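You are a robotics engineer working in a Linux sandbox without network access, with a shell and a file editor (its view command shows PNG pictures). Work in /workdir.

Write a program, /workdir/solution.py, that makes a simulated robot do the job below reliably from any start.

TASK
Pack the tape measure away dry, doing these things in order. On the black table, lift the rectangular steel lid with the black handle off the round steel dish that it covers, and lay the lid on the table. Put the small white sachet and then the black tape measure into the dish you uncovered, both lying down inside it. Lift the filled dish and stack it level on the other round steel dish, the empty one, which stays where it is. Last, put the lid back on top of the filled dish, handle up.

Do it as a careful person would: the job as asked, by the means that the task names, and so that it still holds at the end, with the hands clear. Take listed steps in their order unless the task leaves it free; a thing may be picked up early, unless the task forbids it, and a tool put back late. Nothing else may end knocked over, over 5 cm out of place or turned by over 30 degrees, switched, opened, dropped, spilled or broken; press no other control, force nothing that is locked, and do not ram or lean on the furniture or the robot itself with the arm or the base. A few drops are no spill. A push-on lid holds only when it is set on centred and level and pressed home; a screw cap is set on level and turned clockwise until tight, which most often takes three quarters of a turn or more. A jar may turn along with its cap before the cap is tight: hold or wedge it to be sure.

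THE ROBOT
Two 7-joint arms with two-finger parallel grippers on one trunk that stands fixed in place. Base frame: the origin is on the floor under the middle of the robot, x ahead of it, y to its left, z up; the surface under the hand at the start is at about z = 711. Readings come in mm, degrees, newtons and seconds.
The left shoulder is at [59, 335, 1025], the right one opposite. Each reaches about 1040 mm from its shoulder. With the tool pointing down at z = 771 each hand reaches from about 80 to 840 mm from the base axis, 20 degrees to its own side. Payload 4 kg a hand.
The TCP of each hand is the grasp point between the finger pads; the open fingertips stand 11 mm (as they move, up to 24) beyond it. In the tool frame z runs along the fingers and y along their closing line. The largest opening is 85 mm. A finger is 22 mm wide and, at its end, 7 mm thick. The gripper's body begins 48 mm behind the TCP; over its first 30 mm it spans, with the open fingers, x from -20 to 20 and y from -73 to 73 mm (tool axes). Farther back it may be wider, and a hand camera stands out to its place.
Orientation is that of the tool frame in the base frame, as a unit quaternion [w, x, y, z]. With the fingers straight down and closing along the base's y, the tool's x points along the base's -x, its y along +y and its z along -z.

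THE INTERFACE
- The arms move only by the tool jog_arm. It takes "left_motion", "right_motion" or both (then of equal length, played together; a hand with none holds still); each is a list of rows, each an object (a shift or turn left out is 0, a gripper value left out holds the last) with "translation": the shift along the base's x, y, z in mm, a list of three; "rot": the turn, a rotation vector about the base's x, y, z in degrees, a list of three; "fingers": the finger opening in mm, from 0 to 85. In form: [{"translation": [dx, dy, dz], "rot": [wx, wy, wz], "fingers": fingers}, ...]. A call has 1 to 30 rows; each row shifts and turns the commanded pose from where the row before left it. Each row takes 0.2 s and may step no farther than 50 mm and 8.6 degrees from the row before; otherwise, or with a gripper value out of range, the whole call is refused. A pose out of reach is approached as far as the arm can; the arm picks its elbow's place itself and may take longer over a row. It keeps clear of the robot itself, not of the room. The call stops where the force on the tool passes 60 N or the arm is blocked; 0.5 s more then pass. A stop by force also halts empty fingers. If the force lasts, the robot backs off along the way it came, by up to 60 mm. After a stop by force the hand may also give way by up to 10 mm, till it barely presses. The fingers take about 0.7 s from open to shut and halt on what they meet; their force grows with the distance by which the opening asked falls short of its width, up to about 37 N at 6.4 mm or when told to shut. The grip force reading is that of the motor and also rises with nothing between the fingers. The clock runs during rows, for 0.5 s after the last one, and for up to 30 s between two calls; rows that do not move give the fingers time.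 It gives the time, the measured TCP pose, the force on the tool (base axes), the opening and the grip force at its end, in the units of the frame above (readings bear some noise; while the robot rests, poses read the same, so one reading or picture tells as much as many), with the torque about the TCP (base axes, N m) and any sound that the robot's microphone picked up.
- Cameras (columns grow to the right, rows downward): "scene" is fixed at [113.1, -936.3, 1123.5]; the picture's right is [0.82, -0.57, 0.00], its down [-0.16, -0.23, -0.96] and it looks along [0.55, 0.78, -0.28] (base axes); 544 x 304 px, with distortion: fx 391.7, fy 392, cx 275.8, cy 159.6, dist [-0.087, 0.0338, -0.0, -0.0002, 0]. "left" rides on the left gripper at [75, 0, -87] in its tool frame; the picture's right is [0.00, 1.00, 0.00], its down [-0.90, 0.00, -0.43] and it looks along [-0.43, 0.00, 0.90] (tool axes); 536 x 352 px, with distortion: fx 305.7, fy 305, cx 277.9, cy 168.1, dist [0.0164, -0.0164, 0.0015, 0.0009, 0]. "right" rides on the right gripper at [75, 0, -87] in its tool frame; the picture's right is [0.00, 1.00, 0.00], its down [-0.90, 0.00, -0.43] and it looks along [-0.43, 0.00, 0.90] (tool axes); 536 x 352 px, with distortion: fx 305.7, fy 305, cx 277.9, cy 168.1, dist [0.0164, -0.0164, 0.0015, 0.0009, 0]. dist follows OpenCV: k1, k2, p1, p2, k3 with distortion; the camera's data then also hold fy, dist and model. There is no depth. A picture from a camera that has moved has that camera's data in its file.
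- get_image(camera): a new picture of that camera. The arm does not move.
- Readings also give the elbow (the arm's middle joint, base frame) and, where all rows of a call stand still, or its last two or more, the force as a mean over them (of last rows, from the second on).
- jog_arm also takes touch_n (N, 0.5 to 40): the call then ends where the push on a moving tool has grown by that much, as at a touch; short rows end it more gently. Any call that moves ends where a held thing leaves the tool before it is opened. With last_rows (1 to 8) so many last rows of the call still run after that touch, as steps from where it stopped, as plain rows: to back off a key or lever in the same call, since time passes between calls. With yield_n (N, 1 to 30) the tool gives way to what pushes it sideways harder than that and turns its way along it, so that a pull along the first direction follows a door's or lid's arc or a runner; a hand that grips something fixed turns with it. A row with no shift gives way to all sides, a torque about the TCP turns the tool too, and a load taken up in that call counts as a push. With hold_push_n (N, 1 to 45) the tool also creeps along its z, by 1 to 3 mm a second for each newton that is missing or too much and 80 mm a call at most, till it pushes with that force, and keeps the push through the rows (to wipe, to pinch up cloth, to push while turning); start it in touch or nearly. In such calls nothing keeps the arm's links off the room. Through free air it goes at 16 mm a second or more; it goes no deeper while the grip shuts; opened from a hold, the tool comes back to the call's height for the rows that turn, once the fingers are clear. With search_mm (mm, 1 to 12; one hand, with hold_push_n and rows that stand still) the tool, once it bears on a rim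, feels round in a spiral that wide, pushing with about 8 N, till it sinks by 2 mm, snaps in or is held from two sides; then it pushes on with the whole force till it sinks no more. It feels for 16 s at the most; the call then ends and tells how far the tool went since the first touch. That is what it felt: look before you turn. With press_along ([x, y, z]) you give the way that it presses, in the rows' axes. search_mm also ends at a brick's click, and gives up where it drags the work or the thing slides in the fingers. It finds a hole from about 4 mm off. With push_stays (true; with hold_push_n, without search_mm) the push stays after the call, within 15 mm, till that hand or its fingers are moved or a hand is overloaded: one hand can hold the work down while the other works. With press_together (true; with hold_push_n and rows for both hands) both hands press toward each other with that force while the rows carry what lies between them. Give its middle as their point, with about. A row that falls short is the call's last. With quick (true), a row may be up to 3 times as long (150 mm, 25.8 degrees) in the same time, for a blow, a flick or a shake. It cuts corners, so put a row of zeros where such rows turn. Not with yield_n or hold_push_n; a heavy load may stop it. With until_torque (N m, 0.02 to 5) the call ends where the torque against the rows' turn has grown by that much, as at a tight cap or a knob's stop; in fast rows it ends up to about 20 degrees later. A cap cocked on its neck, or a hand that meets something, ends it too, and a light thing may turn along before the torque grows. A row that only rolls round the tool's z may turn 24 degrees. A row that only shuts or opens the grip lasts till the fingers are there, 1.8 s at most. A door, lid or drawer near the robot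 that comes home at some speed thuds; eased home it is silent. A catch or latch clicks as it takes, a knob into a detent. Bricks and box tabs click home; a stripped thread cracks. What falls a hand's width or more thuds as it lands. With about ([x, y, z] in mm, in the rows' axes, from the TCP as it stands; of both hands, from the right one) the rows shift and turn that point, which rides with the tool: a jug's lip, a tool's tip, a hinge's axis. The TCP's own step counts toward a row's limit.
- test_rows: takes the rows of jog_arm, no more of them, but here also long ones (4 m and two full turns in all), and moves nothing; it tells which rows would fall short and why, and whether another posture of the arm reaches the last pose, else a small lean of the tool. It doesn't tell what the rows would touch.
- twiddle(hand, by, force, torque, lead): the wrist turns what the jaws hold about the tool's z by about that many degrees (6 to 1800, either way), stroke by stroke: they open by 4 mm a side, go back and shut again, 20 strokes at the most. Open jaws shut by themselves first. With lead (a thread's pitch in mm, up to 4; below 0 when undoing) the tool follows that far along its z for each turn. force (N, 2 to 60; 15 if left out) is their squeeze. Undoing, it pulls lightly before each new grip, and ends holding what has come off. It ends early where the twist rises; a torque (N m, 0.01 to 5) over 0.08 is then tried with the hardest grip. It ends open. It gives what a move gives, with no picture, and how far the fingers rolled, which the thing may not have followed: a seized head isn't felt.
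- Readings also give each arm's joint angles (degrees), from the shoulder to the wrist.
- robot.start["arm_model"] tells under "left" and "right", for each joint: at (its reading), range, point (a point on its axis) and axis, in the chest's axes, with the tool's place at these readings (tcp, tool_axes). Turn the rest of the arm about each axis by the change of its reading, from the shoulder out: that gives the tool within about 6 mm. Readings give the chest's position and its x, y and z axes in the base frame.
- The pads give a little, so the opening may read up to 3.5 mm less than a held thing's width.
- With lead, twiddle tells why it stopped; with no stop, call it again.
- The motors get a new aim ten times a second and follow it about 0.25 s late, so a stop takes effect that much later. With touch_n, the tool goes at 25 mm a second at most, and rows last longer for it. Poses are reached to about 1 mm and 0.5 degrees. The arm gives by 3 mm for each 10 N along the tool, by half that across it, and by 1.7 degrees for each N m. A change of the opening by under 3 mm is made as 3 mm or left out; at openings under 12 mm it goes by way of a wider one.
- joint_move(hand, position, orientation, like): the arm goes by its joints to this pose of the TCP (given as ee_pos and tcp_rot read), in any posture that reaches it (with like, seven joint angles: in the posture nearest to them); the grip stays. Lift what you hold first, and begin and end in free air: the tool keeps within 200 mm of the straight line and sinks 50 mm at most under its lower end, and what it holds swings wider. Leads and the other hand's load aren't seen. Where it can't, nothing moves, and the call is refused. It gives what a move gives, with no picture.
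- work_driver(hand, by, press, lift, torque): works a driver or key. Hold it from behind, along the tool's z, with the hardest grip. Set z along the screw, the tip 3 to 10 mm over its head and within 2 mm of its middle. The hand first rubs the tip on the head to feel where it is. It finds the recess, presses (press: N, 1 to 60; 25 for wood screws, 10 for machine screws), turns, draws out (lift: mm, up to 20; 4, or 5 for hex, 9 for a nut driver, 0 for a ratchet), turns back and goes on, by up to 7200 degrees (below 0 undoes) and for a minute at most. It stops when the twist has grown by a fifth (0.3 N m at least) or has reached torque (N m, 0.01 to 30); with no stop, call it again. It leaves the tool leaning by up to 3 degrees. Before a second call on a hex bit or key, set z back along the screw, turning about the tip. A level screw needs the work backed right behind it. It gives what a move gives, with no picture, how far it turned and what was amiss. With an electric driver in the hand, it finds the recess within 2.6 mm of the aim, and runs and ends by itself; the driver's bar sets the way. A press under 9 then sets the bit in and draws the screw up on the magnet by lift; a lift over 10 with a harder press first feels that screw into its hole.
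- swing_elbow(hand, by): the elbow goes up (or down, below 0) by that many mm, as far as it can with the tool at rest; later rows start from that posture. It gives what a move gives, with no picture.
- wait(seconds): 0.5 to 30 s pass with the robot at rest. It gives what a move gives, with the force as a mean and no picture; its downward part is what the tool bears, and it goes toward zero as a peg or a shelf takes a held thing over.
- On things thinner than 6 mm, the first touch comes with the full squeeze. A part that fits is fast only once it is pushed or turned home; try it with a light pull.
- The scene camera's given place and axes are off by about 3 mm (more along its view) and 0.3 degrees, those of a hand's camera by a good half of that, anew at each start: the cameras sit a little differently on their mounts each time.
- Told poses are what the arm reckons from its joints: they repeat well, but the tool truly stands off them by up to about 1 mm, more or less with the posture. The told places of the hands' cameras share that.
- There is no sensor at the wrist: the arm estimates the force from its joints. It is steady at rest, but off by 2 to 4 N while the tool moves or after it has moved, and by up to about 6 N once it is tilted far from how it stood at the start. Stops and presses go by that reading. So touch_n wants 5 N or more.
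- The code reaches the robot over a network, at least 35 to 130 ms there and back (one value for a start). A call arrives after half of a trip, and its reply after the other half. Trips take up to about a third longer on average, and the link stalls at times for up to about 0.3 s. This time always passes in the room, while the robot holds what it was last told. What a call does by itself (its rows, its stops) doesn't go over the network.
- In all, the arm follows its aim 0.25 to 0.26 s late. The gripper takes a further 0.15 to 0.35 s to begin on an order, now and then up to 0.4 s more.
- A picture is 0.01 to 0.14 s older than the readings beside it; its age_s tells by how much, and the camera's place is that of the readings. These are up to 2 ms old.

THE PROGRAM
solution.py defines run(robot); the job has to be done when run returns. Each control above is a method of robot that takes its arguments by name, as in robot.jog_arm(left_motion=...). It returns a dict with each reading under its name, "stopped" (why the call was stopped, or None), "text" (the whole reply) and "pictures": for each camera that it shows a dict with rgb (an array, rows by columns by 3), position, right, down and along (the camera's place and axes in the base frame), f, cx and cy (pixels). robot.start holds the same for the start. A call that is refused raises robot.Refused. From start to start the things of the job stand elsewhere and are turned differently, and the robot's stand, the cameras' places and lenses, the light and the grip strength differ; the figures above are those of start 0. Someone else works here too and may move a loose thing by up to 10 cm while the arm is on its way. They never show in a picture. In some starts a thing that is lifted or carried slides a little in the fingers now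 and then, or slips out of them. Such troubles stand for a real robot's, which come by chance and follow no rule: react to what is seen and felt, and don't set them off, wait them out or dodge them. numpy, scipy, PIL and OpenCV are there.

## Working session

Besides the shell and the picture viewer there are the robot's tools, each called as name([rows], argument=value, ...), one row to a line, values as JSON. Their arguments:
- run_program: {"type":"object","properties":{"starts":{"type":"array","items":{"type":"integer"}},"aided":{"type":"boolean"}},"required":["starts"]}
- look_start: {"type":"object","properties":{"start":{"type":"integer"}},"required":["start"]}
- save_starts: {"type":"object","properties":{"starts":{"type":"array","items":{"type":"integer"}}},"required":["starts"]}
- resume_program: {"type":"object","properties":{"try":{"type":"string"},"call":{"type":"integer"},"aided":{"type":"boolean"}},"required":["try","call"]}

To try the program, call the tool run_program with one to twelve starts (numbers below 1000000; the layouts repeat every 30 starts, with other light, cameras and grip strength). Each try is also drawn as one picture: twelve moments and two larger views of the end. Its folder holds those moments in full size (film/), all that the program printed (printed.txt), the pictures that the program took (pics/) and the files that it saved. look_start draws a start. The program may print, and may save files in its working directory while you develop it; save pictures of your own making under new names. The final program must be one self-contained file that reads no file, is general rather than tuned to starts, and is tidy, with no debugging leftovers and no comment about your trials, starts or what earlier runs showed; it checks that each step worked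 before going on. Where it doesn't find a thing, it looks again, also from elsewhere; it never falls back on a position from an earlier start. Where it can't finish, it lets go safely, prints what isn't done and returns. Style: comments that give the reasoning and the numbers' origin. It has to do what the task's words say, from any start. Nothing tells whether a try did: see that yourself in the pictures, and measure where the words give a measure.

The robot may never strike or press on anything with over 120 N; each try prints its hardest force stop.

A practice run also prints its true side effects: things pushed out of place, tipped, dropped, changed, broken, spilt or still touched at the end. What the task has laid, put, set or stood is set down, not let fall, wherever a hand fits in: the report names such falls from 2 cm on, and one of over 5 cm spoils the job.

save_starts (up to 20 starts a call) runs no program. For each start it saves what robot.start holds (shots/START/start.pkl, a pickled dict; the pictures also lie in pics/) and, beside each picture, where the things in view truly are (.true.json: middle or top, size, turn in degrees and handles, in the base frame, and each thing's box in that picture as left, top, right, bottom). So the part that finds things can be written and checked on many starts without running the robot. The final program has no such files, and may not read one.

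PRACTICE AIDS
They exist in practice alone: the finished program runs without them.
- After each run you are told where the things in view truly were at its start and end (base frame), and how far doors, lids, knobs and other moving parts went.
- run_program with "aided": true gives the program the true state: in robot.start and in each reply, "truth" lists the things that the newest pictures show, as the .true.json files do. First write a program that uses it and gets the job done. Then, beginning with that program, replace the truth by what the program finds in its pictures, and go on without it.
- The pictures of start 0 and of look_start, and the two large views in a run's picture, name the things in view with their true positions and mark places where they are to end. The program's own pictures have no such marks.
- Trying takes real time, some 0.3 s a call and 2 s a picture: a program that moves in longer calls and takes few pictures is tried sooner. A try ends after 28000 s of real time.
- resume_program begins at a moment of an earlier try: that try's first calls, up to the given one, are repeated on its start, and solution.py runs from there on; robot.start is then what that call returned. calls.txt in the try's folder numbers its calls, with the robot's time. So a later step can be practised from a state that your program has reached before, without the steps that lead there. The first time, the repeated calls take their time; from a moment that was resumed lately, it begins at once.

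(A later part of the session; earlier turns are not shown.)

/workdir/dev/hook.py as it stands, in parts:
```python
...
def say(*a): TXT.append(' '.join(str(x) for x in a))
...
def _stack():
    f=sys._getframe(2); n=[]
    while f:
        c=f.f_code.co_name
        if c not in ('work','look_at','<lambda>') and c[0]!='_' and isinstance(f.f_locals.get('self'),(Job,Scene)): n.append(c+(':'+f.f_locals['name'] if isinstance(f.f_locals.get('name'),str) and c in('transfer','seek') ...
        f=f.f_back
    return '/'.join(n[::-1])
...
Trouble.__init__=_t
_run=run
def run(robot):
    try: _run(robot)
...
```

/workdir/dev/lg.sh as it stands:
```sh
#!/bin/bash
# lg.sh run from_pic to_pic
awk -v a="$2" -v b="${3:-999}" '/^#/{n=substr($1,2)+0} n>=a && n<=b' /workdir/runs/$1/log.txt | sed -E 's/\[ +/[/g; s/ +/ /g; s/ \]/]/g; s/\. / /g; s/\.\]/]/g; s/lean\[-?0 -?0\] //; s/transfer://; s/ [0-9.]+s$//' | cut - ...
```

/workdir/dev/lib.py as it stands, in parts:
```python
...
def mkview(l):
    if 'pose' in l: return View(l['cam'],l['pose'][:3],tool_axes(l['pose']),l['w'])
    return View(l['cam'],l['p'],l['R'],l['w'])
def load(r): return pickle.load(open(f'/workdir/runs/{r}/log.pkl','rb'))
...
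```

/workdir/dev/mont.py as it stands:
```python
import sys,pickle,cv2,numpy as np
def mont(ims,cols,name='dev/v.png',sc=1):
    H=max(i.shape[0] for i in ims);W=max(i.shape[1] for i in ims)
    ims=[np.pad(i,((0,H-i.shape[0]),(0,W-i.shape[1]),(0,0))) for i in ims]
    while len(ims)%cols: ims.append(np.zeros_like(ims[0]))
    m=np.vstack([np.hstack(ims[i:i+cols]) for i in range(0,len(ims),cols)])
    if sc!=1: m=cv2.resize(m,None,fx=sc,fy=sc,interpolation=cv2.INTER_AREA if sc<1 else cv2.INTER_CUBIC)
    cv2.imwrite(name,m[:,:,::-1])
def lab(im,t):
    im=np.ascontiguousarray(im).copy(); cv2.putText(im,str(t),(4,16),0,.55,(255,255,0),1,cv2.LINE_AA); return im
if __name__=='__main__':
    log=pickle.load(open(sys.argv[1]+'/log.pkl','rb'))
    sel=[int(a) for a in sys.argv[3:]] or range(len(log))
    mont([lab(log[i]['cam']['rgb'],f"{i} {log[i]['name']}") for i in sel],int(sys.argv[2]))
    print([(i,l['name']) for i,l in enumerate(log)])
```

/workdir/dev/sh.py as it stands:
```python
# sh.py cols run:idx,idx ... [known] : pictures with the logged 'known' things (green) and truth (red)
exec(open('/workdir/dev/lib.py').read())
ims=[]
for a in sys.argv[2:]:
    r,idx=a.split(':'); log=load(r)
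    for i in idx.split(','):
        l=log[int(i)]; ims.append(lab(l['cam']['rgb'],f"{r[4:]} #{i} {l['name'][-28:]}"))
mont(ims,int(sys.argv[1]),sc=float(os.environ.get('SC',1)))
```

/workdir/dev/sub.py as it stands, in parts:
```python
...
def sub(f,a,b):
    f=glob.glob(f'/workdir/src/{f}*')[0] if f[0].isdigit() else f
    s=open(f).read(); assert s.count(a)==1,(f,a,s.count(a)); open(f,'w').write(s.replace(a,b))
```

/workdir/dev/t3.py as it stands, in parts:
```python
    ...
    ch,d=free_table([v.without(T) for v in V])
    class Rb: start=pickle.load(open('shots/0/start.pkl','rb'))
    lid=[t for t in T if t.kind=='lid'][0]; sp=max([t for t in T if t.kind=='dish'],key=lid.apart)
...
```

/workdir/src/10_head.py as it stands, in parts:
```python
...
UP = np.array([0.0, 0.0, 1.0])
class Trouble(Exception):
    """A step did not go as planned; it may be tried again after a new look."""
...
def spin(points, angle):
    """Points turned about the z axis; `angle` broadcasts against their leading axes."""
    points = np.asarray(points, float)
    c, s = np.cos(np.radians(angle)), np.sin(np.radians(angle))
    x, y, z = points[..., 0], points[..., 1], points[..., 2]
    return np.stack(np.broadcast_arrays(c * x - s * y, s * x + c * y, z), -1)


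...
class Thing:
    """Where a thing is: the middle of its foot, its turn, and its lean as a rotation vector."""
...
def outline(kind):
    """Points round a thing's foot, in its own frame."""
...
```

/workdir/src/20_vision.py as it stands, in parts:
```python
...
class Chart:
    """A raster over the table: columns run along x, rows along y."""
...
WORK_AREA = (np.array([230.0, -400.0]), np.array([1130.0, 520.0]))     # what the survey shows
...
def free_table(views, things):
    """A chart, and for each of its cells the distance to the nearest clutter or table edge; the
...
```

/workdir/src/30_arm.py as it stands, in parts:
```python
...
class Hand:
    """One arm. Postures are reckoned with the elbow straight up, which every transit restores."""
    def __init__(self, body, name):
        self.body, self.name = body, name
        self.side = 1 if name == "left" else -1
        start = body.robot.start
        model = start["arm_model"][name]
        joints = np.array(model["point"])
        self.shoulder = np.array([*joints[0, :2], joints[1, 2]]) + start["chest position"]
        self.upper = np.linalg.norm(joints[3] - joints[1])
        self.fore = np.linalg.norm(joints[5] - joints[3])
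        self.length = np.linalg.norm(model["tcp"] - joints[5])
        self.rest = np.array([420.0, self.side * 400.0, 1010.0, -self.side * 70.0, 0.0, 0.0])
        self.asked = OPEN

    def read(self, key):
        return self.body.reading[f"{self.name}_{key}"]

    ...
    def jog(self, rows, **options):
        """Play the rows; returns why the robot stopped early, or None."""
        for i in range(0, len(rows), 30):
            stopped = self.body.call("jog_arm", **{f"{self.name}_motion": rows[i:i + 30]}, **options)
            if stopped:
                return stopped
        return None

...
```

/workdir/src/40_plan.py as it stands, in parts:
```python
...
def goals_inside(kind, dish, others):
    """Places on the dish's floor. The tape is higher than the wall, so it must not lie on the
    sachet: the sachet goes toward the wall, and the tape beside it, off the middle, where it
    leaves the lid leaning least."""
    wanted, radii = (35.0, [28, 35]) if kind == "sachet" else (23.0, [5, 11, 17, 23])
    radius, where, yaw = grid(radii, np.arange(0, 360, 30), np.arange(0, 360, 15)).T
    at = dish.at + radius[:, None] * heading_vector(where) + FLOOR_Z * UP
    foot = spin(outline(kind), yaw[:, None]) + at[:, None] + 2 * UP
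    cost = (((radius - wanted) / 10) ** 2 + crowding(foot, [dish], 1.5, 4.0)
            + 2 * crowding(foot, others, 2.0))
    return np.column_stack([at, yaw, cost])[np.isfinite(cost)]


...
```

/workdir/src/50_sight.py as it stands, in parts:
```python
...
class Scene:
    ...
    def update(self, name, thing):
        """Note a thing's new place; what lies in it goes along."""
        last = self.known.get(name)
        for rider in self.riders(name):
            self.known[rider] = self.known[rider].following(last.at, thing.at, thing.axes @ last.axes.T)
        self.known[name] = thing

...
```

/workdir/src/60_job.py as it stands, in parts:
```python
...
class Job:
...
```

```bash
cd /workdir; ls runs/012_start106; grep -n '' runs/012_start106/calls.txt | sed -n '118,150p' | cut -c1-260; dev/lg.sh 012_start106 22 28; dev/lg.sh 012_start117 20 38
```

```text
calls.txt
film
film.png
log.pkl
log.txt
pics
printed.txt
solution.py
118:118 181.7 s test_rows
119:119 182.4 s jog_arm
120:120 184.5 s jog_arm
121:121 184.5 s get_image
122:122 186.1 s jog_arm
123:123 193.8 s joint_move
124:124 195.5 s jog_arm
125:125 195.6 s get_image
126:126 196.9 s jog_arm
127:127 200.1 s jog_arm
128:128 200.2 s get_image
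129:129 201.5 s jog_arm
130:130 202.9 s jog_arm
131:131 204.3 s jog_arm
132:132 205.7 s jog_arm
133:133 207.0 s jog_arm
134:134 207.1 s test_rows
135:135 207.8 s jog_arm
136:136 209.2 s jog_arm
137:137 209.3 s get_image
138:138 211.2 s test_rows
139:139 212.1 s jog_arm
140:140 214.9 s jog_arm
141:141 214.9 s get_image
142:142 215.3 s test_rows
143:143 216.1 s jog_arm
144:144 218.9 s jog_arm
145:145 219.0 s get_image
146:146 220.4 s jog_arm
147:147 223.7 s jog_arm
148:148 223.7 s get_image
149:149 225.3 s jog_arm
150:150 226.5 s jog_arm
#22 t158 pack/tape/pick l [847 178 737 9 25 0] w78.0
 near tape s0.82 err[-5.2 0 -0.5] dyaw-0 ttilt0
#23 t162 pack/tape/deliver/carry l [847 178 796 9 25 -0] w55.9
 held tilt0 s0.81/t6 s0.82/t7 err[-5.3 -0.2 -1] dyaw-0 ttilt0 g24
#24 t164 pack/tape/deliver/carry l [825 31 798 -30 25 -0] w55.9
 held tilt0 s0.87/t2 s0.88/t4 err[-4.8 3 -0.6] dyaw-1 ttilt0 g24
 loc dish ok [813.3 37.3 711] y0 s0.78 err[-0.7 1.3 0] dyaw0 ttilt0 moved1
 feel() -> 10.3 at [824.5 30.8 751.3] F[0.8 -0.2 1.6] w55.9
#25 t176 review/seek:dish/look_near l [760 67 859 -30 25 -0] w85.2
 loc dish ok [812.8 37.7 711] y0 s0.81 err[-1.2 1.7 0] dyaw0 ttilt0 moved1
 loc tape ok [829.3 29.1 725] y59 s0.92 err[-2.7 2.1 -0.5] dyaw-1 ttilt0 moved2
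#26 t184 stack/seek:spare/look_near r [443 -232 859 75 25 -0] w85.2
 loc spare ok [456.4 -176.4 711] y0 s0.91 err[-0.6 -3.4 0] dyaw0 ttilt0 moved3
 plan dish r c5.2 pick[777 -25 751 -30 -0 22] place[456 -249 765 -0 -0 22] goal[456 -176 725 30 0]
#27 t196 stack/dish/reach_for r [763 -49 820 -30 -0 22] w19.7
 loc dish ok [811.4 34 711] y0 s0.82 err[-2.6 -2 0] dyaw0 ttilt0 moved4
 feel() -> None at [774.7 -27.3 752.3] F[-1.7 -0.4 1.4] w19.7
#28 t200 stack/dish/pick r [775 -27 752 -30 0 22] w19.7
 near dish s0.82 err[-2.6 -2 0] dyaw0 ttilt0
 STOP jog_arm stopped in row 3 (right hand): the held thing left the tool; the commanded pose is now the measured one
 TROUBLE the right hand did not arrive: stopped in row 3 (right hand): the held thing left the tool; the commanded pose is now the measured one
 TROUBLE the dish slipped out of the fingers
#20 t164 pack/tape/reach_for l [564 -45 818 -102 -0 -14] w78.0
 loc tape ok [547.4 -38.3 711] y341 s0.85 err[2.4 2.7 -0.5] dyaw1 ttilt0 moved3
 feel() -> None at [550.3 -38.1 745.1] F[-0.5 1.3 1.2] w78.0
#21 t169 pack/tape/pick l [550 -38 745 -102 0 -14] w78.0
 near tape s0.76 err[2.4 2.7 -0.5] dyaw1 ttilt0
#22 t172 pack/tape/deliver/carry l [550 -38 805 -102 0 -14] w59.2
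 held tilt0 s0.79/t2 s0.80/t4 err[1 3.5 -0.6] dyaw1 ttilt0 g21
#23 t176 pack/tape/deliver/carry l [574 96 806 -22 -0 -14] w59.2
 held tilt0 s0.82/t2 s0.82/t3 err[-2.7 2.4 0.1] dyaw0 ttilt0 g21
 loc dish ok [587.1 114.5 711] y0 s0.72 err[1.1 0.5 0] dyaw0 ttilt0 moved2
 feel() -> 14.7 at [574 95.9 764.6] F[-2.4 1.5 1.4] w59.2
#24 t186 review/seek:dish/look_near l [581 116 870 -15 5 0] w85.2
 loc dish ok [586.3 113.9 711] y0 s0.79 err[0.3 -0.1 0] dyaw0 ttilt0 moved1
 loc tape ok [572.6 94.2 725] y420 s0.92 err[-3.4 3.2 -4.5] dyaw0 ttilt0 moved1
#25 t191 stack/seek:spare/look_near l [882 226 859 -15 25 -0] w85.2
 loc spare ok [941.7 210.3 711] y0 s0.75 err[-0.3 1.3 0] dyaw0 ttilt0 moved1
 plan dish l c5.7 pick[515 101 751 -80 -0 22] place[869 210 765 -90 -0 22] goal[942 210 725 350 0]
#26 t200 stack/dish/reach_for l [487 96 821 -80 -0 22] w19.6
 loc dish ok [588 112.9 711] y0 s0.71 err[2 -1.1 0] dyaw0 ttilt0 moved2
 feel() -> None at [516.6 100.6 752] F[-1.4 2.5 1.5] w19.6
#27 t205 stack/dish/pick l [517 101 752 -80 0 22] w19.6
 near dish s0.76 err[2 -1.1 0] dyaw0 ttilt0
#28 t209 stack/dish/deliver/carry l [516 101 812 -80 -0 22] w5.2
 held tilt1 s0.75/t2 s0.75/t1 err[0.2 -0.5 -2.1] dyaw-0 ttilt2 g20
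#29 t210 stack/dish/deliver/carry l [555 113 812 -81 0 22] w5.2
 held tilt0 s0.74/t1 s0.75/t1 err[-0.2 -1.1 -2.4] dyaw0 ttilt1 g20
#30 t212 stack/dish/deliver/carry l [594 124 812 -83 0 22] w5.2
 held tilt1 s0.69/t2 s0.71/t2 err[-0.2 -1.2 -2.7] dyaw-0 ttilt2 g20
#31 t213 stack/dish/deliver/carry l [634 138 812 -84 0 22] w5.2
 held tilt0 s0.65/t1 s0.65/t1 err[0.3 -0.2 -2.5] dyaw-0 ttilt1 g19
#32 t216 stack/dish/deliver/carry l [673 148 812 -85 -0 23] w5.2
 held tilt1 s0.66/t1 s0.63/t2 err[0.6 -1.4 -1.8] dyaw0 ttilt2 g20
#33 t217 stack/dish/deliver/carry l [712 163 812 -86 -0 22] w5.2
 held tilt0 s0.67/t2 s0.67/t2 err[-0.1 -0.1 -2.3] dyaw-0 ttilt1 g20
#34 t219 stack/dish/deliver/carry l [751 174 812 -87 0 22] w5.2
 held tilt0 s0.68/t2 s0.64/t0 err[0.5 -1.3 -2.3] dyaw0 ttilt1 g20
#35 t220 stack/dish/deliver/carry l [790 185 812 -88 0 22] w5.2
 held tilt0 s0.65/t1 s0.60/t3 err[-1.4 -0.9 -3.5] dyaw0 ttilt1 g20
#36 t222 stack/dish/deliver/carry l [831 198 813 -89 -0 22] w5.2
 held tilt0 s0.62/t2 s0.62/t1 err[0.1 -1.7 -2] dyaw0 ttilt1 g19
#37 t223 stack/dish/deliver/carry l [869 210 812 -90 -0 22] w5.2
 held tilt0 s0.61/t1 s0.59/t2 err[-0.4 -1.4 -2.4] dyaw-0 ttilt1 g19
 loc spare ok [941.8 209 711] y0 s0.54 err[-0.2 -0 0] dyaw0 ttilt0 moved1
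 feel() -> 21.8 at [868.5 209.8 778.1] F[-0.3 0.2 -1.7] w5.2
#38 t236 review/seek:dish/look_near l [876 238 879 -60 25 15] w85.2
 loc dish ok [938 212.3 732.6] y-10 lean[2.9 2.8] s0.94 err[-1 1.2 4.5] dyaw0 ttilt4 moved4
 loc tape ok [929.6 191.5 746.6] y409 s0.90 err[1.6 1.5 0.1] dyaw-0 ttilt4 moved8
 loc sachet NOTFOUND [921.2 192.1 746.4] y140 lean[2.9 2.8] s0.73 err[-2.7 -1 4.4] dyaw1 ttilt4 moved0
```

```bash
cd /workdir; dev/lg.sh 012_start117 11 19; python3 dev/sh.py 3 012_start106:28,29,32,33 012_start117:18,24
```

```text
#11 t108 review/seek:lid/look_near l [666 304 909 0 5 0] w85.2
 loc lid ok [663.2 306.2 711] y180 s1.00 err[-0.8 1.2 0] dyaw0 ttilt0 moved2
#12 t112 pack/review/seek:dish/look_near l [581 114 871 0 5 0] w85.2
 loc dish ok [585.7 114 711] y0 s0.82 err[-0.3 -0 0] dyaw0 ttilt0 moved2
#13 t114 pack/review/seek:sachet/look_near l [665 163 867 -0 15 -0] w85.2
 loc sachet ok [700.5 163.6 711] y149 s0.89 err[-0.5 0.6 0] dyaw-0 ttilt0 moved2
 plan sachet l c2.3 pick[701 164 734 59 0 0] place[600 138 748 60 0 0] goal[600 138 725 150 0]
#14 t120 pack/sachet/reach_for l [701 164 809 59 0 0] w60.4
 loc sachet ok [699.3 160.9 711] y148 s0.75 err[-1.7 -2.1 0] dyaw-1 ttilt0 moved3
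 feel() -> None at [699.1 161.3 734.8] F[-1.1 -0.6 1.2] w60.4
 feel() -> 11.9 at [699.5 161 730.1] F[-0.4 0.8 2.7] w60.4
#15 t128 pack/sachet/pick l [699 161 734 58 0 -0] w60.4
 near sachet s0.82 err[-1.7 -2.1 0] dyaw-1 ttilt0
#16 t131 pack/sachet/deliver/carry l [700 161 794 58 0 0] w32.0
 held tilt0 err[-0.4 -2.9 -0.4] dyaw-1 ttilt0 g20
#17 t134 pack/sachet/deliver/carry l [570 89 795 60 0 -0] w32.0
 held tilt0 err[-1.7 -3.2 -0.2] dyaw-0 ttilt0 g20
 loc dish ok [585.3 111.9 711] y0 s0.60 err[-0.7 -2.1 0] dyaw0 ttilt0 moved2
 feel() -> 10.0 at [571.5 90.1 748.5] F[-1.5 0.5 1.3] w32.0
#18 t148 review/seek:dish/look_near l [568 83 867 60 15 -0] w85.2
 loc dish ok [585.1 113.3 711] y0 s0.77 err[-0.9 -0.7 0] dyaw0 ttilt0 moved1
 loc sachet ok [571.3 91.1 725] y150 s0.73 err[-1.7 -1.9 0] dyaw0 ttilt0 moved0
#19 t151 pack/review/seek:tape/look_near l [533 -69 866 60 15 0] w85.2
 loc tape ok [545 -39.7 711] y341 s0.86 err[0 1.3 -0.5] dyaw1 ttilt0 moved4
 plan tape l c5.4 pick[547 -40 745 -102 -0 -14] place[574 95 759 -23 -0 -14] goal[574 93 725 60 1]
```

View /workdir/dev/v.png

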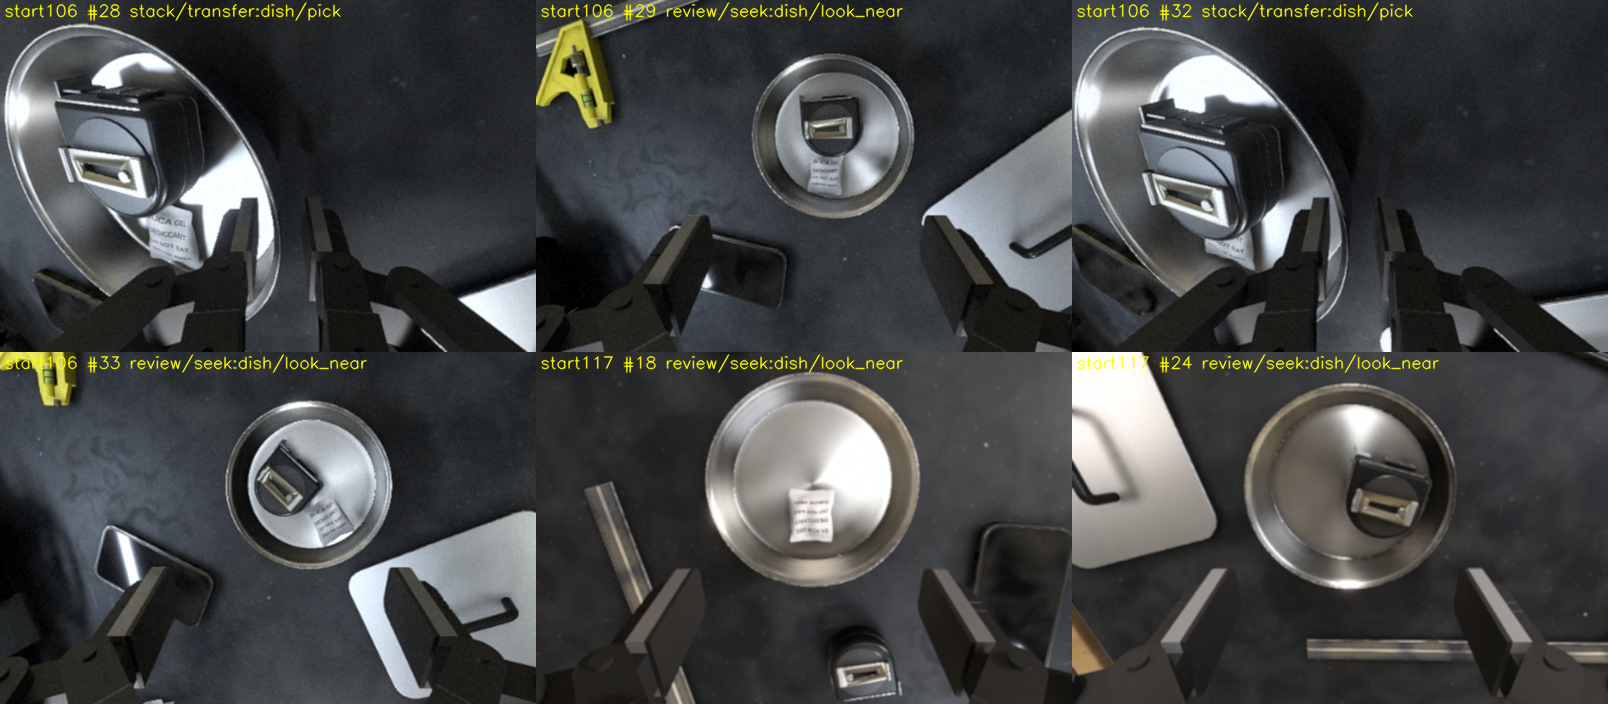

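```bash
cd /workdir; cat > solution.py <<'E'
import numpy as np
def run(robot):
    def show(tag,r):
        t=[(x['name'][:11],x['centre'],x['tilt']) for x in r.get('truth',[]) if x['name'] in('steel parts dish','tape measure')][:3]
        print(tag,r['stopped'],r['right_ee_pos'],r['right_width'],r['right_grasp_force'],r['right_force'],t)
    show('grip',robot.jog_arm(right_motion=[{"fingers":0.0}]))
    for i in range(6):
        r=robot.jog_arm(right_motion=[{"translation":[0,0,10]}])
        show('up',robot.get_image(camera='right'))
        if r['stopped']: print(r['stopped']); break
    r=robot.wait(seconds=3); show('wait',robot.get_image(camera='right'))
E
```

```text
(no output)
```

resume_program(try="012_start106", call=128, aided=true)

```text
start 106: the program crashed; ended at 203 s after 3 calls; force stops 0; side effects: dish is still touched; picture: runs/013_start106/film.png
truly, at the start (base frame, mm): parts bath lid middle [814.0, 36.0, 772.0], turned -90.0 degrees; black card table top [734.0, 166.0, 711.0], turned -90.0 degrees; desiccant sachet middle [545.0, 63.0, 713.0], turned 156.0 degrees; steel parts dish middle [814.0, 36.0, 732.0], turned -90.0 degrees; tape measure middle [856.0, 179.0, 728.0], turned 100.0 degrees; steel parts dish middle [457.0, -173.0, 732.0], turned -160.0 degrees; loom connector middle [522.0, 420.0, 802.0], turned to -1.1 degrees (shut -15.0, open 60.0); phone power key middle [674.0, 224.0, 717.0], slid to -0.0 (shut 0.0, open 1.0); caliper slider middle [447.0, 247.0, 719.0], slid to 55.0 (shut 0.0, open 150.0); phone volume key middle [701.0, 266.0, 717.0], slid to -0.0 (shut 0.0, open 1.0); loom tail middle [477.0, 473.0, 800.0], turned to 0.0 degrees (shut -50.0, open 50.0); dial caliper middle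 [429.0, 255.0, 714.0], turned -170.0 degrees; mobile phone middle [719.0, 221.0, 716.0], turned -123.0 degrees; sway bar middle [582.0, 590.0, 757.0], turned -81.0 degrees; long bush bracket middle [368.0, 415.0, 768.0], turned to -0.0 degrees (shut 0.0, open 60.0); red test probe middle [600.0, -397.0, 722.0], turned 90.0 degrees
truly, at the end (base frame, mm): parts bath lid middle [649.0, -113.0, 730.0], turned -74.0 degrees; black card table top [734.0, 166.0, 711.0], turned -90.0 degrees; desiccant sachet middle [777.0, 51.0, 730.0], turned -115.0 degrees; steel parts dish middle [808.0, 36.0, 735.0], turned -84.0 degrees; tape measure middle [824.0, 33.0, 744.0], turned 71.0 degrees; steel parts dish middle [457.0, -173.0, 732.0], turned -160.0 degrees; tape lock slide middle [850.0, 21.0, 742.0], slid to 0.0 (shut 0.0, open 6.0); tape hook middle [852.0, 39.0, 741.0], slid to -0.0 (shut 0.0, open 210.0); loom tail middle [477.0, 473.0, 800.0], turned to 0.0 degrees (shut -50.0, open 50.0); loom connector middle [522.0, 420.0, 802.0], turned to -1.1 degrees (shut -15.0, open 60.0); long bush bracket middle [368.0, 415.0, 768.0], turned to -0.0 degrees (shut 0.0, open 60.0); mobile phone middle [719.0, 221.0, 716.0], turned -123.0 degrees; phone power key middle [674.0, 224.0, 717.0], slid to -0.0 (shut 0.0, open 1.0); combination square middle [1019.0, 140.0, 717.0], turned -104.0 degrees; phone volume key middle [701.0, 266.0, 717.0], slid to -0.0 (shut 0.0, open 1.0); caliper slider middle [447.0, 247.0, 719.0], slid to 55.0 (shut 0.0, open 150.0)
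truly, parts that move: loom connector turns from -15 (shut) to 60 (open) degrees: -1.1 at the start, -1.1 to -1.1 on the way, -1.1 at the end; phone power key slides from 0 (shut) to 1 (open) mm: -0 at the start, -0 to -0 on the way, -0 at the end; caliper slider slides from 0 (shut) to 150 (open) mm: 55 at the start, 55 to 55 on the way, 55 at the end; phone volume key slides from 0 (shut) to 1 (open) mm: -0 at the start, -0 to -0 on the way, -0 at the end; loom tail turns from -50 (shut) to 50 (open) degrees: 0 at the start, 0 to 0 on the way, 0 at the end; long bush bracket turns from 0 (shut) to 60 (open) degrees: -0 at the start, -0 to -0 on the way, -0 at the end; tape hook slides from 0 (shut) to 210 (open) mm: -0 at the start, -0 to -0 on the way, -0 at the end; tape lock slide slides from 0 (shut) to 6 (open) mm: 0 at the start, 0 to 0 on the way, 0 at the end
grip None [775.3, -27.1, 752.6] 4.3 21.5 [-0.1, 1.0, 1.3] [('steel parts', [809.0, 38.0, 732.0], 1), ('tape measur', [825.0, 33.0, 742.0], 1), ('steel parts', [457.0, -173.0, 732.0], 0)]
Traceback (most recent call last):
  File "solution.py", line 9, in run
    show('up',robot.get_image(camera='right'))
    ~~~~^^^^^^^^^^^^^^^^^^^^^^^^^^^^^^^^^^^^^^
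  File "solution.py", line 5, in show
    print(tag,r['stopped'],r['right_ee_pos'],r['right_width'],r['right_grasp_force'],r['right_force'],t)
                           ~^^^^^^^^^^^^^^^^
KeyError: 'right_ee_pos'
```

```bash
cd /workdir; cat > solution.py <<'E'
import numpy as np
def run(robot):
    def show(tag,r):
        t=[(x['name'][:5],x['centre'],x['tilt'],x['yaw']) for x in robot.get_image(camera='right').get('truth',[]) if x['name'] in('steel parts dish','tape measure') and x['centre'][0]>600]
        print(tag,r['stopped'],r['right_ee_pos'],r['right_width'],r['right_grasp_force'],r['right_force'],t)
    show('grip',robot.jog_arm(right_motion=[{"fingers":0.0}]))
    for i in range(6):
        r=robot.jog_arm(right_motion=[{"translation":[0,0,10]}])
        show('up',r)
        if r['stopped']: break
    show('wait',robot.wait(seconds=3))
E
```

```text
(no output)
```

resume_program(try="012_start106", call=128, aided=true)

```text
start 106: the program ran to its end; ended at 212 s after 16 calls; force stops 0; side effects: dish is still touched; picture: runs/014_start106/film.png
truly, at the start (base frame, mm): parts bath lid middle [814.0, 36.0, 772.0], turned -90.0 degrees; black card table top [734.0, 166.0, 711.0], turned -90.0 degrees; desiccant sachet middle [545.0, 63.0, 713.0], turned 156.0 degrees; steel parts dish middle [814.0, 36.0, 732.0], turned -90.0 degrees; tape measure middle [856.0, 179.0, 728.0], turned 100.0 degrees; steel parts dish middle [457.0, -173.0, 732.0], turned -160.0 degrees; loom connector middle [522.0, 420.0, 802.0], turned to -1.1 degrees (shut -15.0, open 60.0); phone power key middle [674.0, 224.0, 717.0], slid to -0.0 (shut 0.0, open 1.0); caliper slider middle [447.0, 247.0, 719.0], slid to 55.0 (shut 0.0,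 open 150.0); phone volume key middle [701.0, 266.0, 717.0], slid to -0.0 (shut 0.0, open 1.0); loom tail middle [477.0, 473.0, 800.0], turned to 0.0 degrees (shut -50.0, open 50.0); dial caliper middle [429.0, 255.0, 714.0], turned -170.0 degrees; mobile phone middle [719.0, 221.0, 716.0], turned -123.0 degrees; sway bar middle [582.0, 590.0, 757.0], turned -81.0 degrees; long bush bracket middle [368.0, 415.0, 768.0], turned to -0.0 degrees (shut 0.0, open 60.0); red test probe middle [600.0, -397.0, 722.0], turned 90.0 degrees
truly, at the end (base frame, mm): parts bath lid middle [649.0, -113.0, 730.0], turned -74.0 degrees; black card table top [734.0, 166.0, 711.0], turned -90.0 degrees; desiccant sachet middle [768.0, 44.0, 746.0], turned -79.0 degrees; steel parts dish middle [801.0, 28.0, 749.0], turned -78.0 degrees; tape measure middle [816.0, 59.0, 742.0], turned 38.0 degrees; steel parts dish middle [457.0, -173.0, 732.0], turned -160.0 degrees; tape lock slide middle [832.0, 36.0, 746.0], slid to 0.1 (shut 0.0, open 6.0); tape hook middle [842.0, 48.0, 737.0], slid to -0.0 (shut 0.0, open 210.0); loom tail middle [477.0, 473.0, 800.0], turned to 0.0 degrees (shut -50.0, open 50.0); loom connector middle [522.0, 420.0, 802.0], turned to -1.1 degrees (shut -15.0, open 60.0); long bush bracket middle [368.0, 415.0, 768.0], turned to -0.0 degrees (shut 0.0, open 60.0); mobile phone middle [719.0, 221.0, 716.0], turned -123.0 degrees; combination square middle [1019.0, 140.0, 717.0], turned -104.0 degrees; caliper slider middle [447.0, 247.0, 719.0], slid to 55.0 (shut 0.0, open 150.0); dial caliper middle [429.0, 255.0, 714.0], turned -170.0 degrees; sway bar middle [582.0, 590.0, 757.0], turned -81.0 degrees
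truly, parts that move: loom connector turns from -15 (shut) to 60 (open) degrees: -1.1 at the start, -1.1 to -1.1 on the way, -1.1 at the end; phone power key slides from 0 (shut) to 1 (open) mm: -0 at the start, -0 to -0 on the way, -0 at the end; caliper slider slides from 0 (shut) to 150 (open) mm: 55 at the start, 55 to 55 on the way, 55 at the end; phone volume key slides from 0 (shut) to 1 (open) mm: -0 at the start, -0 to -0 on the way, -0 at the end; loom tail turns from -50 (shut) to 50 (open) degrees: 0 at the start, 0 to 0 on the way, 0 at the end; long bush bracket turns from 0 (shut) to 60 (open) degrees: -0 at the start, -0 to -0 on the way, -0 at the end; tape lock slide slides from 0 (shut) to 6 (open) mm: 0 at the start, 0 to 0.1 on the way, 0.1 at the end; tape hook slides from 0 (shut) to 210 (open) mm: -0 at the start, -0 to -0 on the way, -0 at the end
grip None [775.4, -27.0, 752.8] 4.3 21.1 [-0.1, 1.0, 1.3] [('steel', [809.0, 38.0, 732.0], 1, -85.0), ('tape ', [825.0, 33.0, 742.0], 1, 70.0)]
up None [774.8, -28.1, 761.7] 4.3 22.1 [-2.6, -0.3, -6.1] [('steel', [808.0, 37.0, 741.0], 0, -85.0), ('tape ', [824.0, 32.0, 751.0], 0, 71.0)]
up None [774.7, -27.7, 772.5] 4.3 21.3 [-0.9, -1.3, -4.7] [('steel', [808.0, 37.0, 751.0], 0, -84.0), ('tape ', [824.0, 33.0, 761.0], 0, 71.0)]
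up None [775.3, -28.9, 784.1] 9.1 2.7 [-1.0, -3.0, -1.5] [('steel', [805.0, 33.0, 742.0], 15, -82.0), ('tape ', [823.0, 43.0, 747.0], 15, 68.0)]
up None [774.1, -27.9, 792.4] 4.1 22.0 [-0.6, -0.2, -5.1] [('steel', [806.0, 39.0, 765.0], 2, -82.0), ('tape ', [824.0, 48.0, 774.0], 2, 69.0)]
up None [775.4, -27.9, 803.2] 6.5 23.2 [-0.9, -0.2, -2.6] [('steel', [803.0, 33.0, 745.0], 20, -79.0), ('tape ', [818.0, 65.0, 743.0], 20, 39.0)]
up None [774.8, -28.4, 813.0] 6.7 23.5 [-0.7, -1.1, -4.6] [('steel', [801.0, 28.0, 749.0], 28, -78.0), ('tape ', [816.0, 58.0, 742.0], 28, 38.0)]
wait None [775.2, -28.0, 813.1] 6.7 23.7 [-1.0, -1.8, -3.7] [('steel', [801.0, 28.0, 749.0], 28, -78.0), ('tape ', [816.0, 59.0, 742.0], 28, 38.0)]
```

```bash
cd /workdir; cat dev/sub.py; cat dev/replay.py; cat dev/lib.py | head -40
python3 - <<'E'
exec(open('dev/sub.py').read())
sub('40','''    foot = spin(outline(kind), yaw[:, None]) + at[:, None] + 2 * UP
''','''    face = np.vstack([outline(kind) * share for share in (1, 0.6, 0.2)])
    foot = spin(face, yaw[:, None]) + at[:, None] + 2 * UP
''')
E
```

```text
import glob
def sub(f,a,b):
    f=glob.glob(f'/workdir/src/{f}*')[0] if f[0].isdigit() else f
    s=open(f).read(); assert s.count(a)==1,(f,a,s.count(a)); open(f,'w').write(s.replace(a,b))
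# replay.py RUN... : run the present Scene.locate on logged pictures
exec(open('/workdir/dev/lib.py').read())
def cmp(th,T):
    T=[t for t in T if t.kind==th.kind]
    if not T: return ' (no truth)'
    c=th.to_base(HH[th.kind]*UP)-HH[th.kind]*UP; t=min(T,key=lambda t:np.linalg.norm(t.at-c)); dy=wrap(th.yaw-t.yaw,SHAPES[t.kind].period)
    return f" err{c-t.at} dyaw{dy:.0f} tilt{th.tilt:.1f}/{t.score}"+(' BAD' if np.linalg.norm(c-t.at)>6 or abs(dy)>8 or abs(t.score-th.tilt)>3 else '')
for r in sys.argv[1:]:
    log=load(r); V=[mkview(l) for l in log[:6]]; T=[t for l in log[:6] for t in truths(l['truth'] or [])]
    sc=Scene(None)
    for n in ('lid','spare','sachet','tape'):
        t0=time.time(); ok=sc.locate(n,V,True); print(r[4:],'survey',n,ok and f"s{sc.known[n].score:.2f}"+cmp(sc.known[n],T),'%.1fs'%(time.time()-t0))
    for i,l in enumerate(log[6:],6):
        nm=l['name']; names=[]
        if 'reach_for' in nm: names=[nm.split('transfer:')[1].split('/')[0]]
        elif 'seek:' in nm: names=[nm.split('seek:')[1].split('/')[0]]
        elif nm.startswith('pack') and 'look_at' in nm: names=['dish',nm.split(':')[1].split('/')[0]]
        elif nm=='stack/look_at': names=['dish','tape','sachet']
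        elif nm in('uncover/look_at','cover/look_at'): names=['lid']
        sc=Scene(None); sc.known={k:Thing(*v) for k,v in l['known'].items()}
        for t in sc.known.values(): t.score=1
        for n in names:
            t0=time.time(); ok=sc.locate(n,[mkview(l)]); print('  ',i,nm[-22:],n,ok and f"s{sc.known[n].score:.2f}"+cmp(sc.known[n],truths(l['truth'] or [])),'%.1fs'%(time.time()-t0))
import pickle,json,time,sys,glob,os
sys.path.insert(0,'/workdir/dev')
from mont import mont,lab
exec(''.join(open(f).read() for f in sorted(glob.glob('/workdir/src/[1-9]*.py'))))
np.set_printoptions(suppress=True,precision=1,linewidth=200)
KIND={'parts bath lid':'lid','steel parts dish':'dish','desiccant sachet':'sachet','tape measure':'tape'}
HH={'lid':19,'dish':21,'sachet':2,'tape':16.5}
def truths(tr,kind=None):
    return [replace(Thing(KIND[t['name']],np.array(t['centre'])-HH[KIND[t['name']]]*UP,t['yaw']),score=t['tilt']) for t in tr if t['name'] in KIND and kind in (None,KIND[t['name']])]
def mkview(l):
    if 'pose' in l: return View(l['cam'],l['pose'][:3],tool_axes(l['pose']),l['w'])
    return View(l['cam'],l['p'],l['R'],l['w'])
def load(r): return pickle.load(open(f'/workdir/runs/{r}/log.pkl','rb'))
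def draw(v,things,im=None,col=(0,255,0),mask=True):
    if im is None:
        im=v.rgb.astype(np.uint8).copy()
        if mask: im[v.clear==0,0]=np.minimum(255,im[v.clear==0,0].astype(int)+60)
    for t in things:
        if t is None: continue
        for u in v.project(t.to_base(SHAPES[t.kind].edges[:,:3])):
            if 0<=u[0]<im.shape[1]-1 and 0<=u[1]<im.shape[0]-1: im[int(round(u[1])),int(round(u[0]))]=col
    return im
```

```bash
cd /workdir; cat >> dev/hook.py <<'E'
E
python3 - <<'E'
s=open('/workdir/dev/hook.py').read()
s=s.replace("_run=run\n","""_grip=Hand.grip
def _g(self,o): _grip(self,o); say(f"   grip {o:.0f} -> {self.opening:.1f} g{self.read('grasp_force'):.0f}") if o<40 and sys._getframe(1).f_code.co_name=='pick' else None
Hand.grip=_g
FAULT=%FAULT%; RESUME=%RESUME%; _F={}
_mv=Hand.move
def _m(self,*poses,**k):
    f=sys._getframe(1)
    if f.f_code.co_name=='carry':
        key=_stack().split('/')[0]+':'+f.f_locals['name']; L=f.f_locals
        if key in _F and np.hypot(*L['way'][:2])>15 and (L['leg']+1)/L['legs']>=_F[key]:
            share=_F.pop(key); say('   FAULT',key,round(share,2))
            _mv(self,L['start']+L['way']*share,**k)
            self.jog([{'fingers':min(self.opening+14,85.)}]); self.jog([{'fingers':float(self.asked)}])
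            raise Trouble('injected')
    return _mv(self,*poses,**k)
Hand.move=_m
class _Resumed:
    def __init__(self,robot,st):
        self.r=robot; self.start=dict(robot.wait(seconds=0.5)); self.start['arm_model']=st['arm_model']
    def __getattr__(self,n): return getattr(self.r,n)
if RESUME:
    import base64, zlib
    _st=pickle.loads(zlib.decompress(base64.b64decode(RESUME))); _ji=Job.__init__
    def _j(self,robot):
        _ji(self,_Resumed(robot,_st)); self.known.update({k:Thing(*v) for k,v in _st['known'].items()})
        self.scene.table=(Chart(*WORK_AREA,2.0),_st['room'].astype(np.float32)); self.doubtful=list(_st['doubtful'])
    Job.__init__=_j
_run=run
""")
s=s.replace("""def run(robot):
    try: _run(robot)""","""def run(robot):
    if FAULT:
        rng=np.random.default_rng(int(time.time()*1000)%100000)
        keys=FAULT if isinstance(FAULT,list) else rng.choice(['uncover:lid','pack:tape','pack:tape','stack:dish','stack:dish','cover:lid','pack:sachet'],FAULT,replace=False)
        for k in keys: _F[str(k).split('@')[0]]=float(k.split('@')[1]) if '@' in k else rng.uniform(0.05,1)
        print('faults',{k:round(v,2) for k,v in _F.items()})
    try: _run(robot)""")
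open('/workdir/dev/hook.py','w').write(s)
E
cat > dev/build.sh <<'E'
#!/bin/bash
# build.sh -> final file ; build.sh dev [FAULT] [RUN PIC [doubtful,..]] -> with logging, faults, resume state
cd /workdir
python3 - "$@" <<'P'
import sys,glob,pickle,zlib,base64
a=sys.argv[1:]
src='\n\n\n'.join(open(f).read().strip('\n') for f in sorted(glob.glob('src/[1-9]*.py')))+'\n'
out=src
if a:
    res='None'
    if len(a)>2:
        exec(open('dev/lib.py').read())
        log=load(a[2]); pic=int(a[3]); V=[mkview(l) for l in log[:6]]
        room=free_table(V,[Thing(*v) for v in log[6]['known'].values()])[1]
        st=dict(known=log[pic]['known'],room=room.astype(np.float16),doubtful=a[4].split(',') if len(a)>4 else [],arm_model=pickle.load(open('shots/0/start.pkl','rb'))['arm_model'])
        res=repr(base64.b64encode(zlib.compress(pickle.dumps(st))))
        print('resume at call',[l.split()[0] for l in open(f'runs/{a[2]}/calls.txt') if 'get_image' in l][pic],log[pic]['name'])
    out+=open('dev/hook.py').read().replace('%SUBST%','False').replace('%FAULT%',a[1] if len(a)>1 else '0').replace('%RESUME%',res)
open('solution.py','w').write(out); compile(out,'solution.py','exec'); print(len(out.split('\n')),'lines')
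P
E
dev/build.sh dev 0 012_start106 26
```

```text
resume at call 121 stack/seek:spare/look_near
1627 lines
```

resume_program(try="012_start106", call=121, aided=true)

```text
start 106: the program ran to its end; ended at 353 s after 129 calls; force stops 0; side effects: none; picture: runs/015_start106/film.png
truly, at the start (base frame, mm): parts bath lid middle [814.0, 36.0, 772.0], turned -90.0 degrees; black card table top [734.0, 166.0, 711.0], turned -90.0 degrees; desiccant sachet middle [545.0, 63.0, 713.0], turned 156.0 degrees; steel parts dish middle [814.0, 36.0, 732.0], turned -90.0 degrees; tape measure middle [856.0, 179.0, 728.0], turned 100.0 degrees; steel parts dish middle [457.0, -173.0, 732.0], turned -160.0 degrees; loom connector middle [522.0, 420.0, 802.0], turned to -1.1 degrees (shut -15.0, open 60.0); phone power key middle [674.0, 224.0, 717.0], slid to -0.0 (shut 0.0, open 1.0); caliper slider middle [447.0, 247.0, 719.0], slid to 55.0 (shut 0.0, open 150.0); phone volume key middle [701.0, 266.0, 717.0], slid to -0.0 (shut 0.0, open 1.0); loom tail middle [477.0, 473.0, 800.0], turned to 0.0 degrees (shut -50.0, open 50.0); dial caliper middle [429.0, 255.0, 714.0], turned -170.0 degrees; mobile phone middle [719.0, 221.0, 716.0], turned -123.0 degrees; sway bar middle [582.0, 590.0, 757.0], turned -81.0 degrees; long bush bracket middle [368.0, 415.0, 768.0], turned to -0.0 degrees (shut 0.0, open 60.0); red test probe middle [600.0, -397.0, 722.0], turned 90.0 degrees
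truly, at the end (base frame, mm): parts bath lid middle [455.0, -167.0, 790.0], turned -70.0 degrees; black card table top [734.0, 166.0, 711.0], turned -90.0 degrees; desiccant sachet middle [439.0, -139.0, 741.0], turned -149.0 degrees; steel parts dish middle [457.0, -173.0, 746.0], turned -103.0 degrees; tape measure middle [476.0, -173.0, 756.0], turned 52.0 degrees; steel parts dish middle [457.0, -173.0, 732.0], turned -160.0 degrees; loom tail middle [477.0, 473.0, 800.0], turned to 0.0 degrees (shut -50.0, open 50.0); loom connector middle [522.0, 420.0, 802.0], turned to -1.1 degrees (shut -15.0, open 60.0); long bush bracket middle [368.0, 415.0, 768.0], turned to -0.0 degrees (shut 0.0, open 60.0); caliper slider middle [447.0, 247.0, 719.0], slid to 55.0 (shut 0.0, open 150.0); dial caliper middle [429.0, 255.0, 714.0], turned -170.0 degrees; sway bar middle [582.0, 590.0, 757.0], turned -81.0 degrees; tape lock slide middle [495.0, -193.0, 753.0], slid to 0.0 (shut 0.0, open 6.0); red test probe middle [600.0, -397.0, 722.0], turned 90.0 degrees; tape hook middle [503.0, -176.0, 753.0], slid to -0.0 (shut 0.0, open 210.0); two-core probe lead middle [668.0, -558.0, 714.0]
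truly, parts that move: loom connector turns from -15 (shut) to 60 (open) degrees: -1.1 at the start, -1.1 to -1.1 on the way, -1.1 at the end; phone power key slides from 0 (shut) to 1 (open) mm: -0 at the start, -0 to -0 on the way, -0 at the end; caliper slider slides from 0 (shut) to 150 (open) mm: 55 at the start, 55 to 55 on the way, 55 at the end; phone volume key slides from 0 (shut) to 1 (open) mm: -0 at the start, -0 to -0 on the way, -0 at the end; loom tail turns from -50 (shut) to 50 (open) degrees: 0 at the start, 0 to 0 on the way, 0 at the end; long bush bracket turns from 0 (shut) to 60 (open) degrees: -0 at the start, -0 to -0 on the way, -0 at the end; tape hook slides from 0 (shut) to 210 (open) mm: -0 at the start, -0 to -0 on the way, -0 at the end; tape lock slide slides from 0 (shut) to 6 (open) mm: 0 at the start, 0 to 0 on the way, 0 at the end
Trouble: the dish slipped out of the fingers.
Trouble: the dish slid in the fingers.
The tape measure is packed away.
bad 0 notfound 1 slid 1 pics 31
```

```bash
cd /workdir; dev/lg.sh 015_start106 0 16 | cut -c1-150; dev/build.sh dev 3
```

```text
#0 t188 stack/seek:spare/look_near r [443 -233 859 75 25 0] w85.2
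 loc spare ok [456.5 -176.5 711] y0 s0.91 err[-0.5 -3.5 0] dyaw0 ttilt0 moved3
 plan dish r c5.2 pick[777 -25 751 -30 -0 22] place[456 -249 765 -0 -0 22] goal[456 -177 725 30 0]
#1 t199 stack/dish/reach_for r [762 -49 821 -30 0 22] w19.7
 loc dish ok [811.3 33.6 711] y0 s0.82 err[-2.7 -2.4 0] dyaw0 ttilt0 moved4
 feel() -> None at [774.9 -29.2 751.4] F[-2.9 -0.5 -0.7] w19.7
#2 t203 stack/dish/pick r [775 -29 751 -30 -0 22] w19.7
 near dish s0.82 err[-2.7 -2.4 0] dyaw0 ttilt0
 grip 0 -> 4.3 g21
 STOP jog_arm stopped in row 3 (right hand): the held thing left the tool; the commanded pose is now the measured one
 TROUBLE the right hand did not arrive: stopped in row 3 (right hand): the held thing left the tool; the commanded pose is now the measured one
 TROUBLE the dish slipped out of the fingers
#3 t212 review/seek:dish/look_near r [763 14 923 -30 15 15] w85.2
 loc tape ok [802.6 20.9 725] y64 s0.94 err[-3.4 0.9 -0.5] dyaw-1 ttilt0 moved14
 loc sachet ok [771.1 53.6 725] y229 s0.67 err[-0.9 -0.4 0] dyaw2 ttilt0 moved10
 loc dish ok [799.5 25.8 711] y0 s0.93 err[-1.5 -1.2 0] dyaw0 ttilt0 moved14
 loc tape ok [802.6 20.7 725] y64 s0.94 err[-3.4 0.7 -0.5] dyaw-1 ttilt0 moved0
 loc sachet ok [771.1 53.6 725] y229 s0.67 err[-0.9 -0.4 0] dyaw2 ttilt0 moved0
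#4 t218 stack/seek:spare/look_near r [428 -160 867 -30 15 0] w85.2
 loc spare ok [454.9 -174.4 711] y0 s0.87 err[-2.1 -1.4 0] dyaw0 ttilt0 moved3
 plan dish r c4.7 pick[775 -42 751 -20 -0 22] place[455 -247 765 -0 -0 22] goal[455 -174 725 20 0]
#5 t222 stack/dish/reach_for r [765 -68 821 -20 -0 22] w19.9
 loc dish ok [798.7 24.3 711] y0 s0.84 err[-2.3 -2.7 0] dyaw0 ttilt0 moved2
 feel() -> None at [774.5 -43.1 750.6] F[-1.1 -0.1 -1.2] w19.9
#6 t228 stack/dish/pick r [774 -43 751 -20 0 22] w19.9
 near dish s0.80 err[-2.3 -2.7 0] dyaw0 ttilt0
 grip 0 -> 5.3 g22
#7 t233 stack/dish/deliver/carry r [774 -42 810 -20 -0 22] w9.6
 held SLID tilt23 s0.44/t4 s0.60/t23 err[-2.4 -0.3 -3.1] dyaw0 ttilt23 g24
 TROUBLE the dish slid in the fingers
 feel(12.0,) -> 12.9 at [773.8 -42.4 764] F[-1.2 1.2 -1.4] w5.3
#8 t245 review/seek:dish/look_near r [746 -17 837 -15 15 15] w85.2
 loc tape ok [810.1 39.5 725] y75 s0.83 err[-3.9 -1.5 -0.5] dyaw0 ttilt0 moved19
 loc sachet ok [765.8 55.2 725] y235 s0.65 err[-2.2 -1.8 0] dyaw2 ttilt0 moved2
 loc dish ok [795.7 29.2 711] y1 s0.78 err[-2.3 -2.8 0] dyaw0 ttilt0 moved17
 loc tape ok [810.1 39.5 725] y75 s0.83 err[-3.9 -1.5 -0.5] dyaw0 ttilt0 moved0
 loc sachet ok [765.8 55.1 725] y235 s0.65 err[-2.2 -1.9 0] dyaw2 ttilt0 moved0
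#9 t251 stack/seek:spare/look_near r [422 -166 867 -15 15 0] w85.2
 loc spare ok [454.7 -174.9 711] y0 s0.87 err[-2.3 -1.9 0] dyaw0 ttilt0 moved1
 plan dish l c5.0 pick[783 100 751 10 -0 -22] place[456 -103 765 -1 -0 -22] goal[455 -175 725 350 0]
#10 t268 stack/dish/reach_for l [779 128 821 10 0 -22] w20.4
 loc dish ok [795.7 32.1 711] y1 s0.77 err[-2.3 0.1 0] dyaw0 ttilt0 moved3
 feel() -> None at [783.2 102.8 751.2] F[0.8 -0.5 0.5] w20.4
#11 t273 stack/dish/pick l [783 103 751 10 -0 -22] w20.4
 near dish s0.73 err[-2.3 0.1 0] dyaw0 ttilt0
 grip 0 -> 5.3 g22
#12 t276 stack/dish/deliver/carry l [783 104 811 10 0 -21] w5.3
 held tilt0 s0.71/t1 s0.71/t1 err[-0.2 0.1 -1.1] dyaw0 ttilt1 g22
#13 t278 stack/dish/deliver/carry l [748 80 811 8 0 -22] w5.3
 held tilt0 s0.64/t1 s0.66/t1 err[-0.4 0.1 -0.3] dyaw-0 ttilt1 g22
#14 t279 stack/dish/deliver/carry l [714 58 812 5 0 -21] w5.3
 held tilt0 s0.66/t1 s0.67/t1 err[-0.9 -0.9 -0.2] dyaw0 ttilt1 g22
#15 t280 stack/dish/deliver/carry l [678 34 810 3 -0 -22] w5.3
 held tilt0 s0.65/t1 s0.66/t1 err[-0.7 -0.7 0.2] dyaw0 ttilt1 g23
#16 t282 stack/dish/deliver/carry l [644 12 811 1 0 -22] w5.3
 held tilt0 s0.58/t2 s0.64/t10 err[-0.6 -0.5 -0.7] dyaw-0 ttilt1 g22
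1627 lines
```

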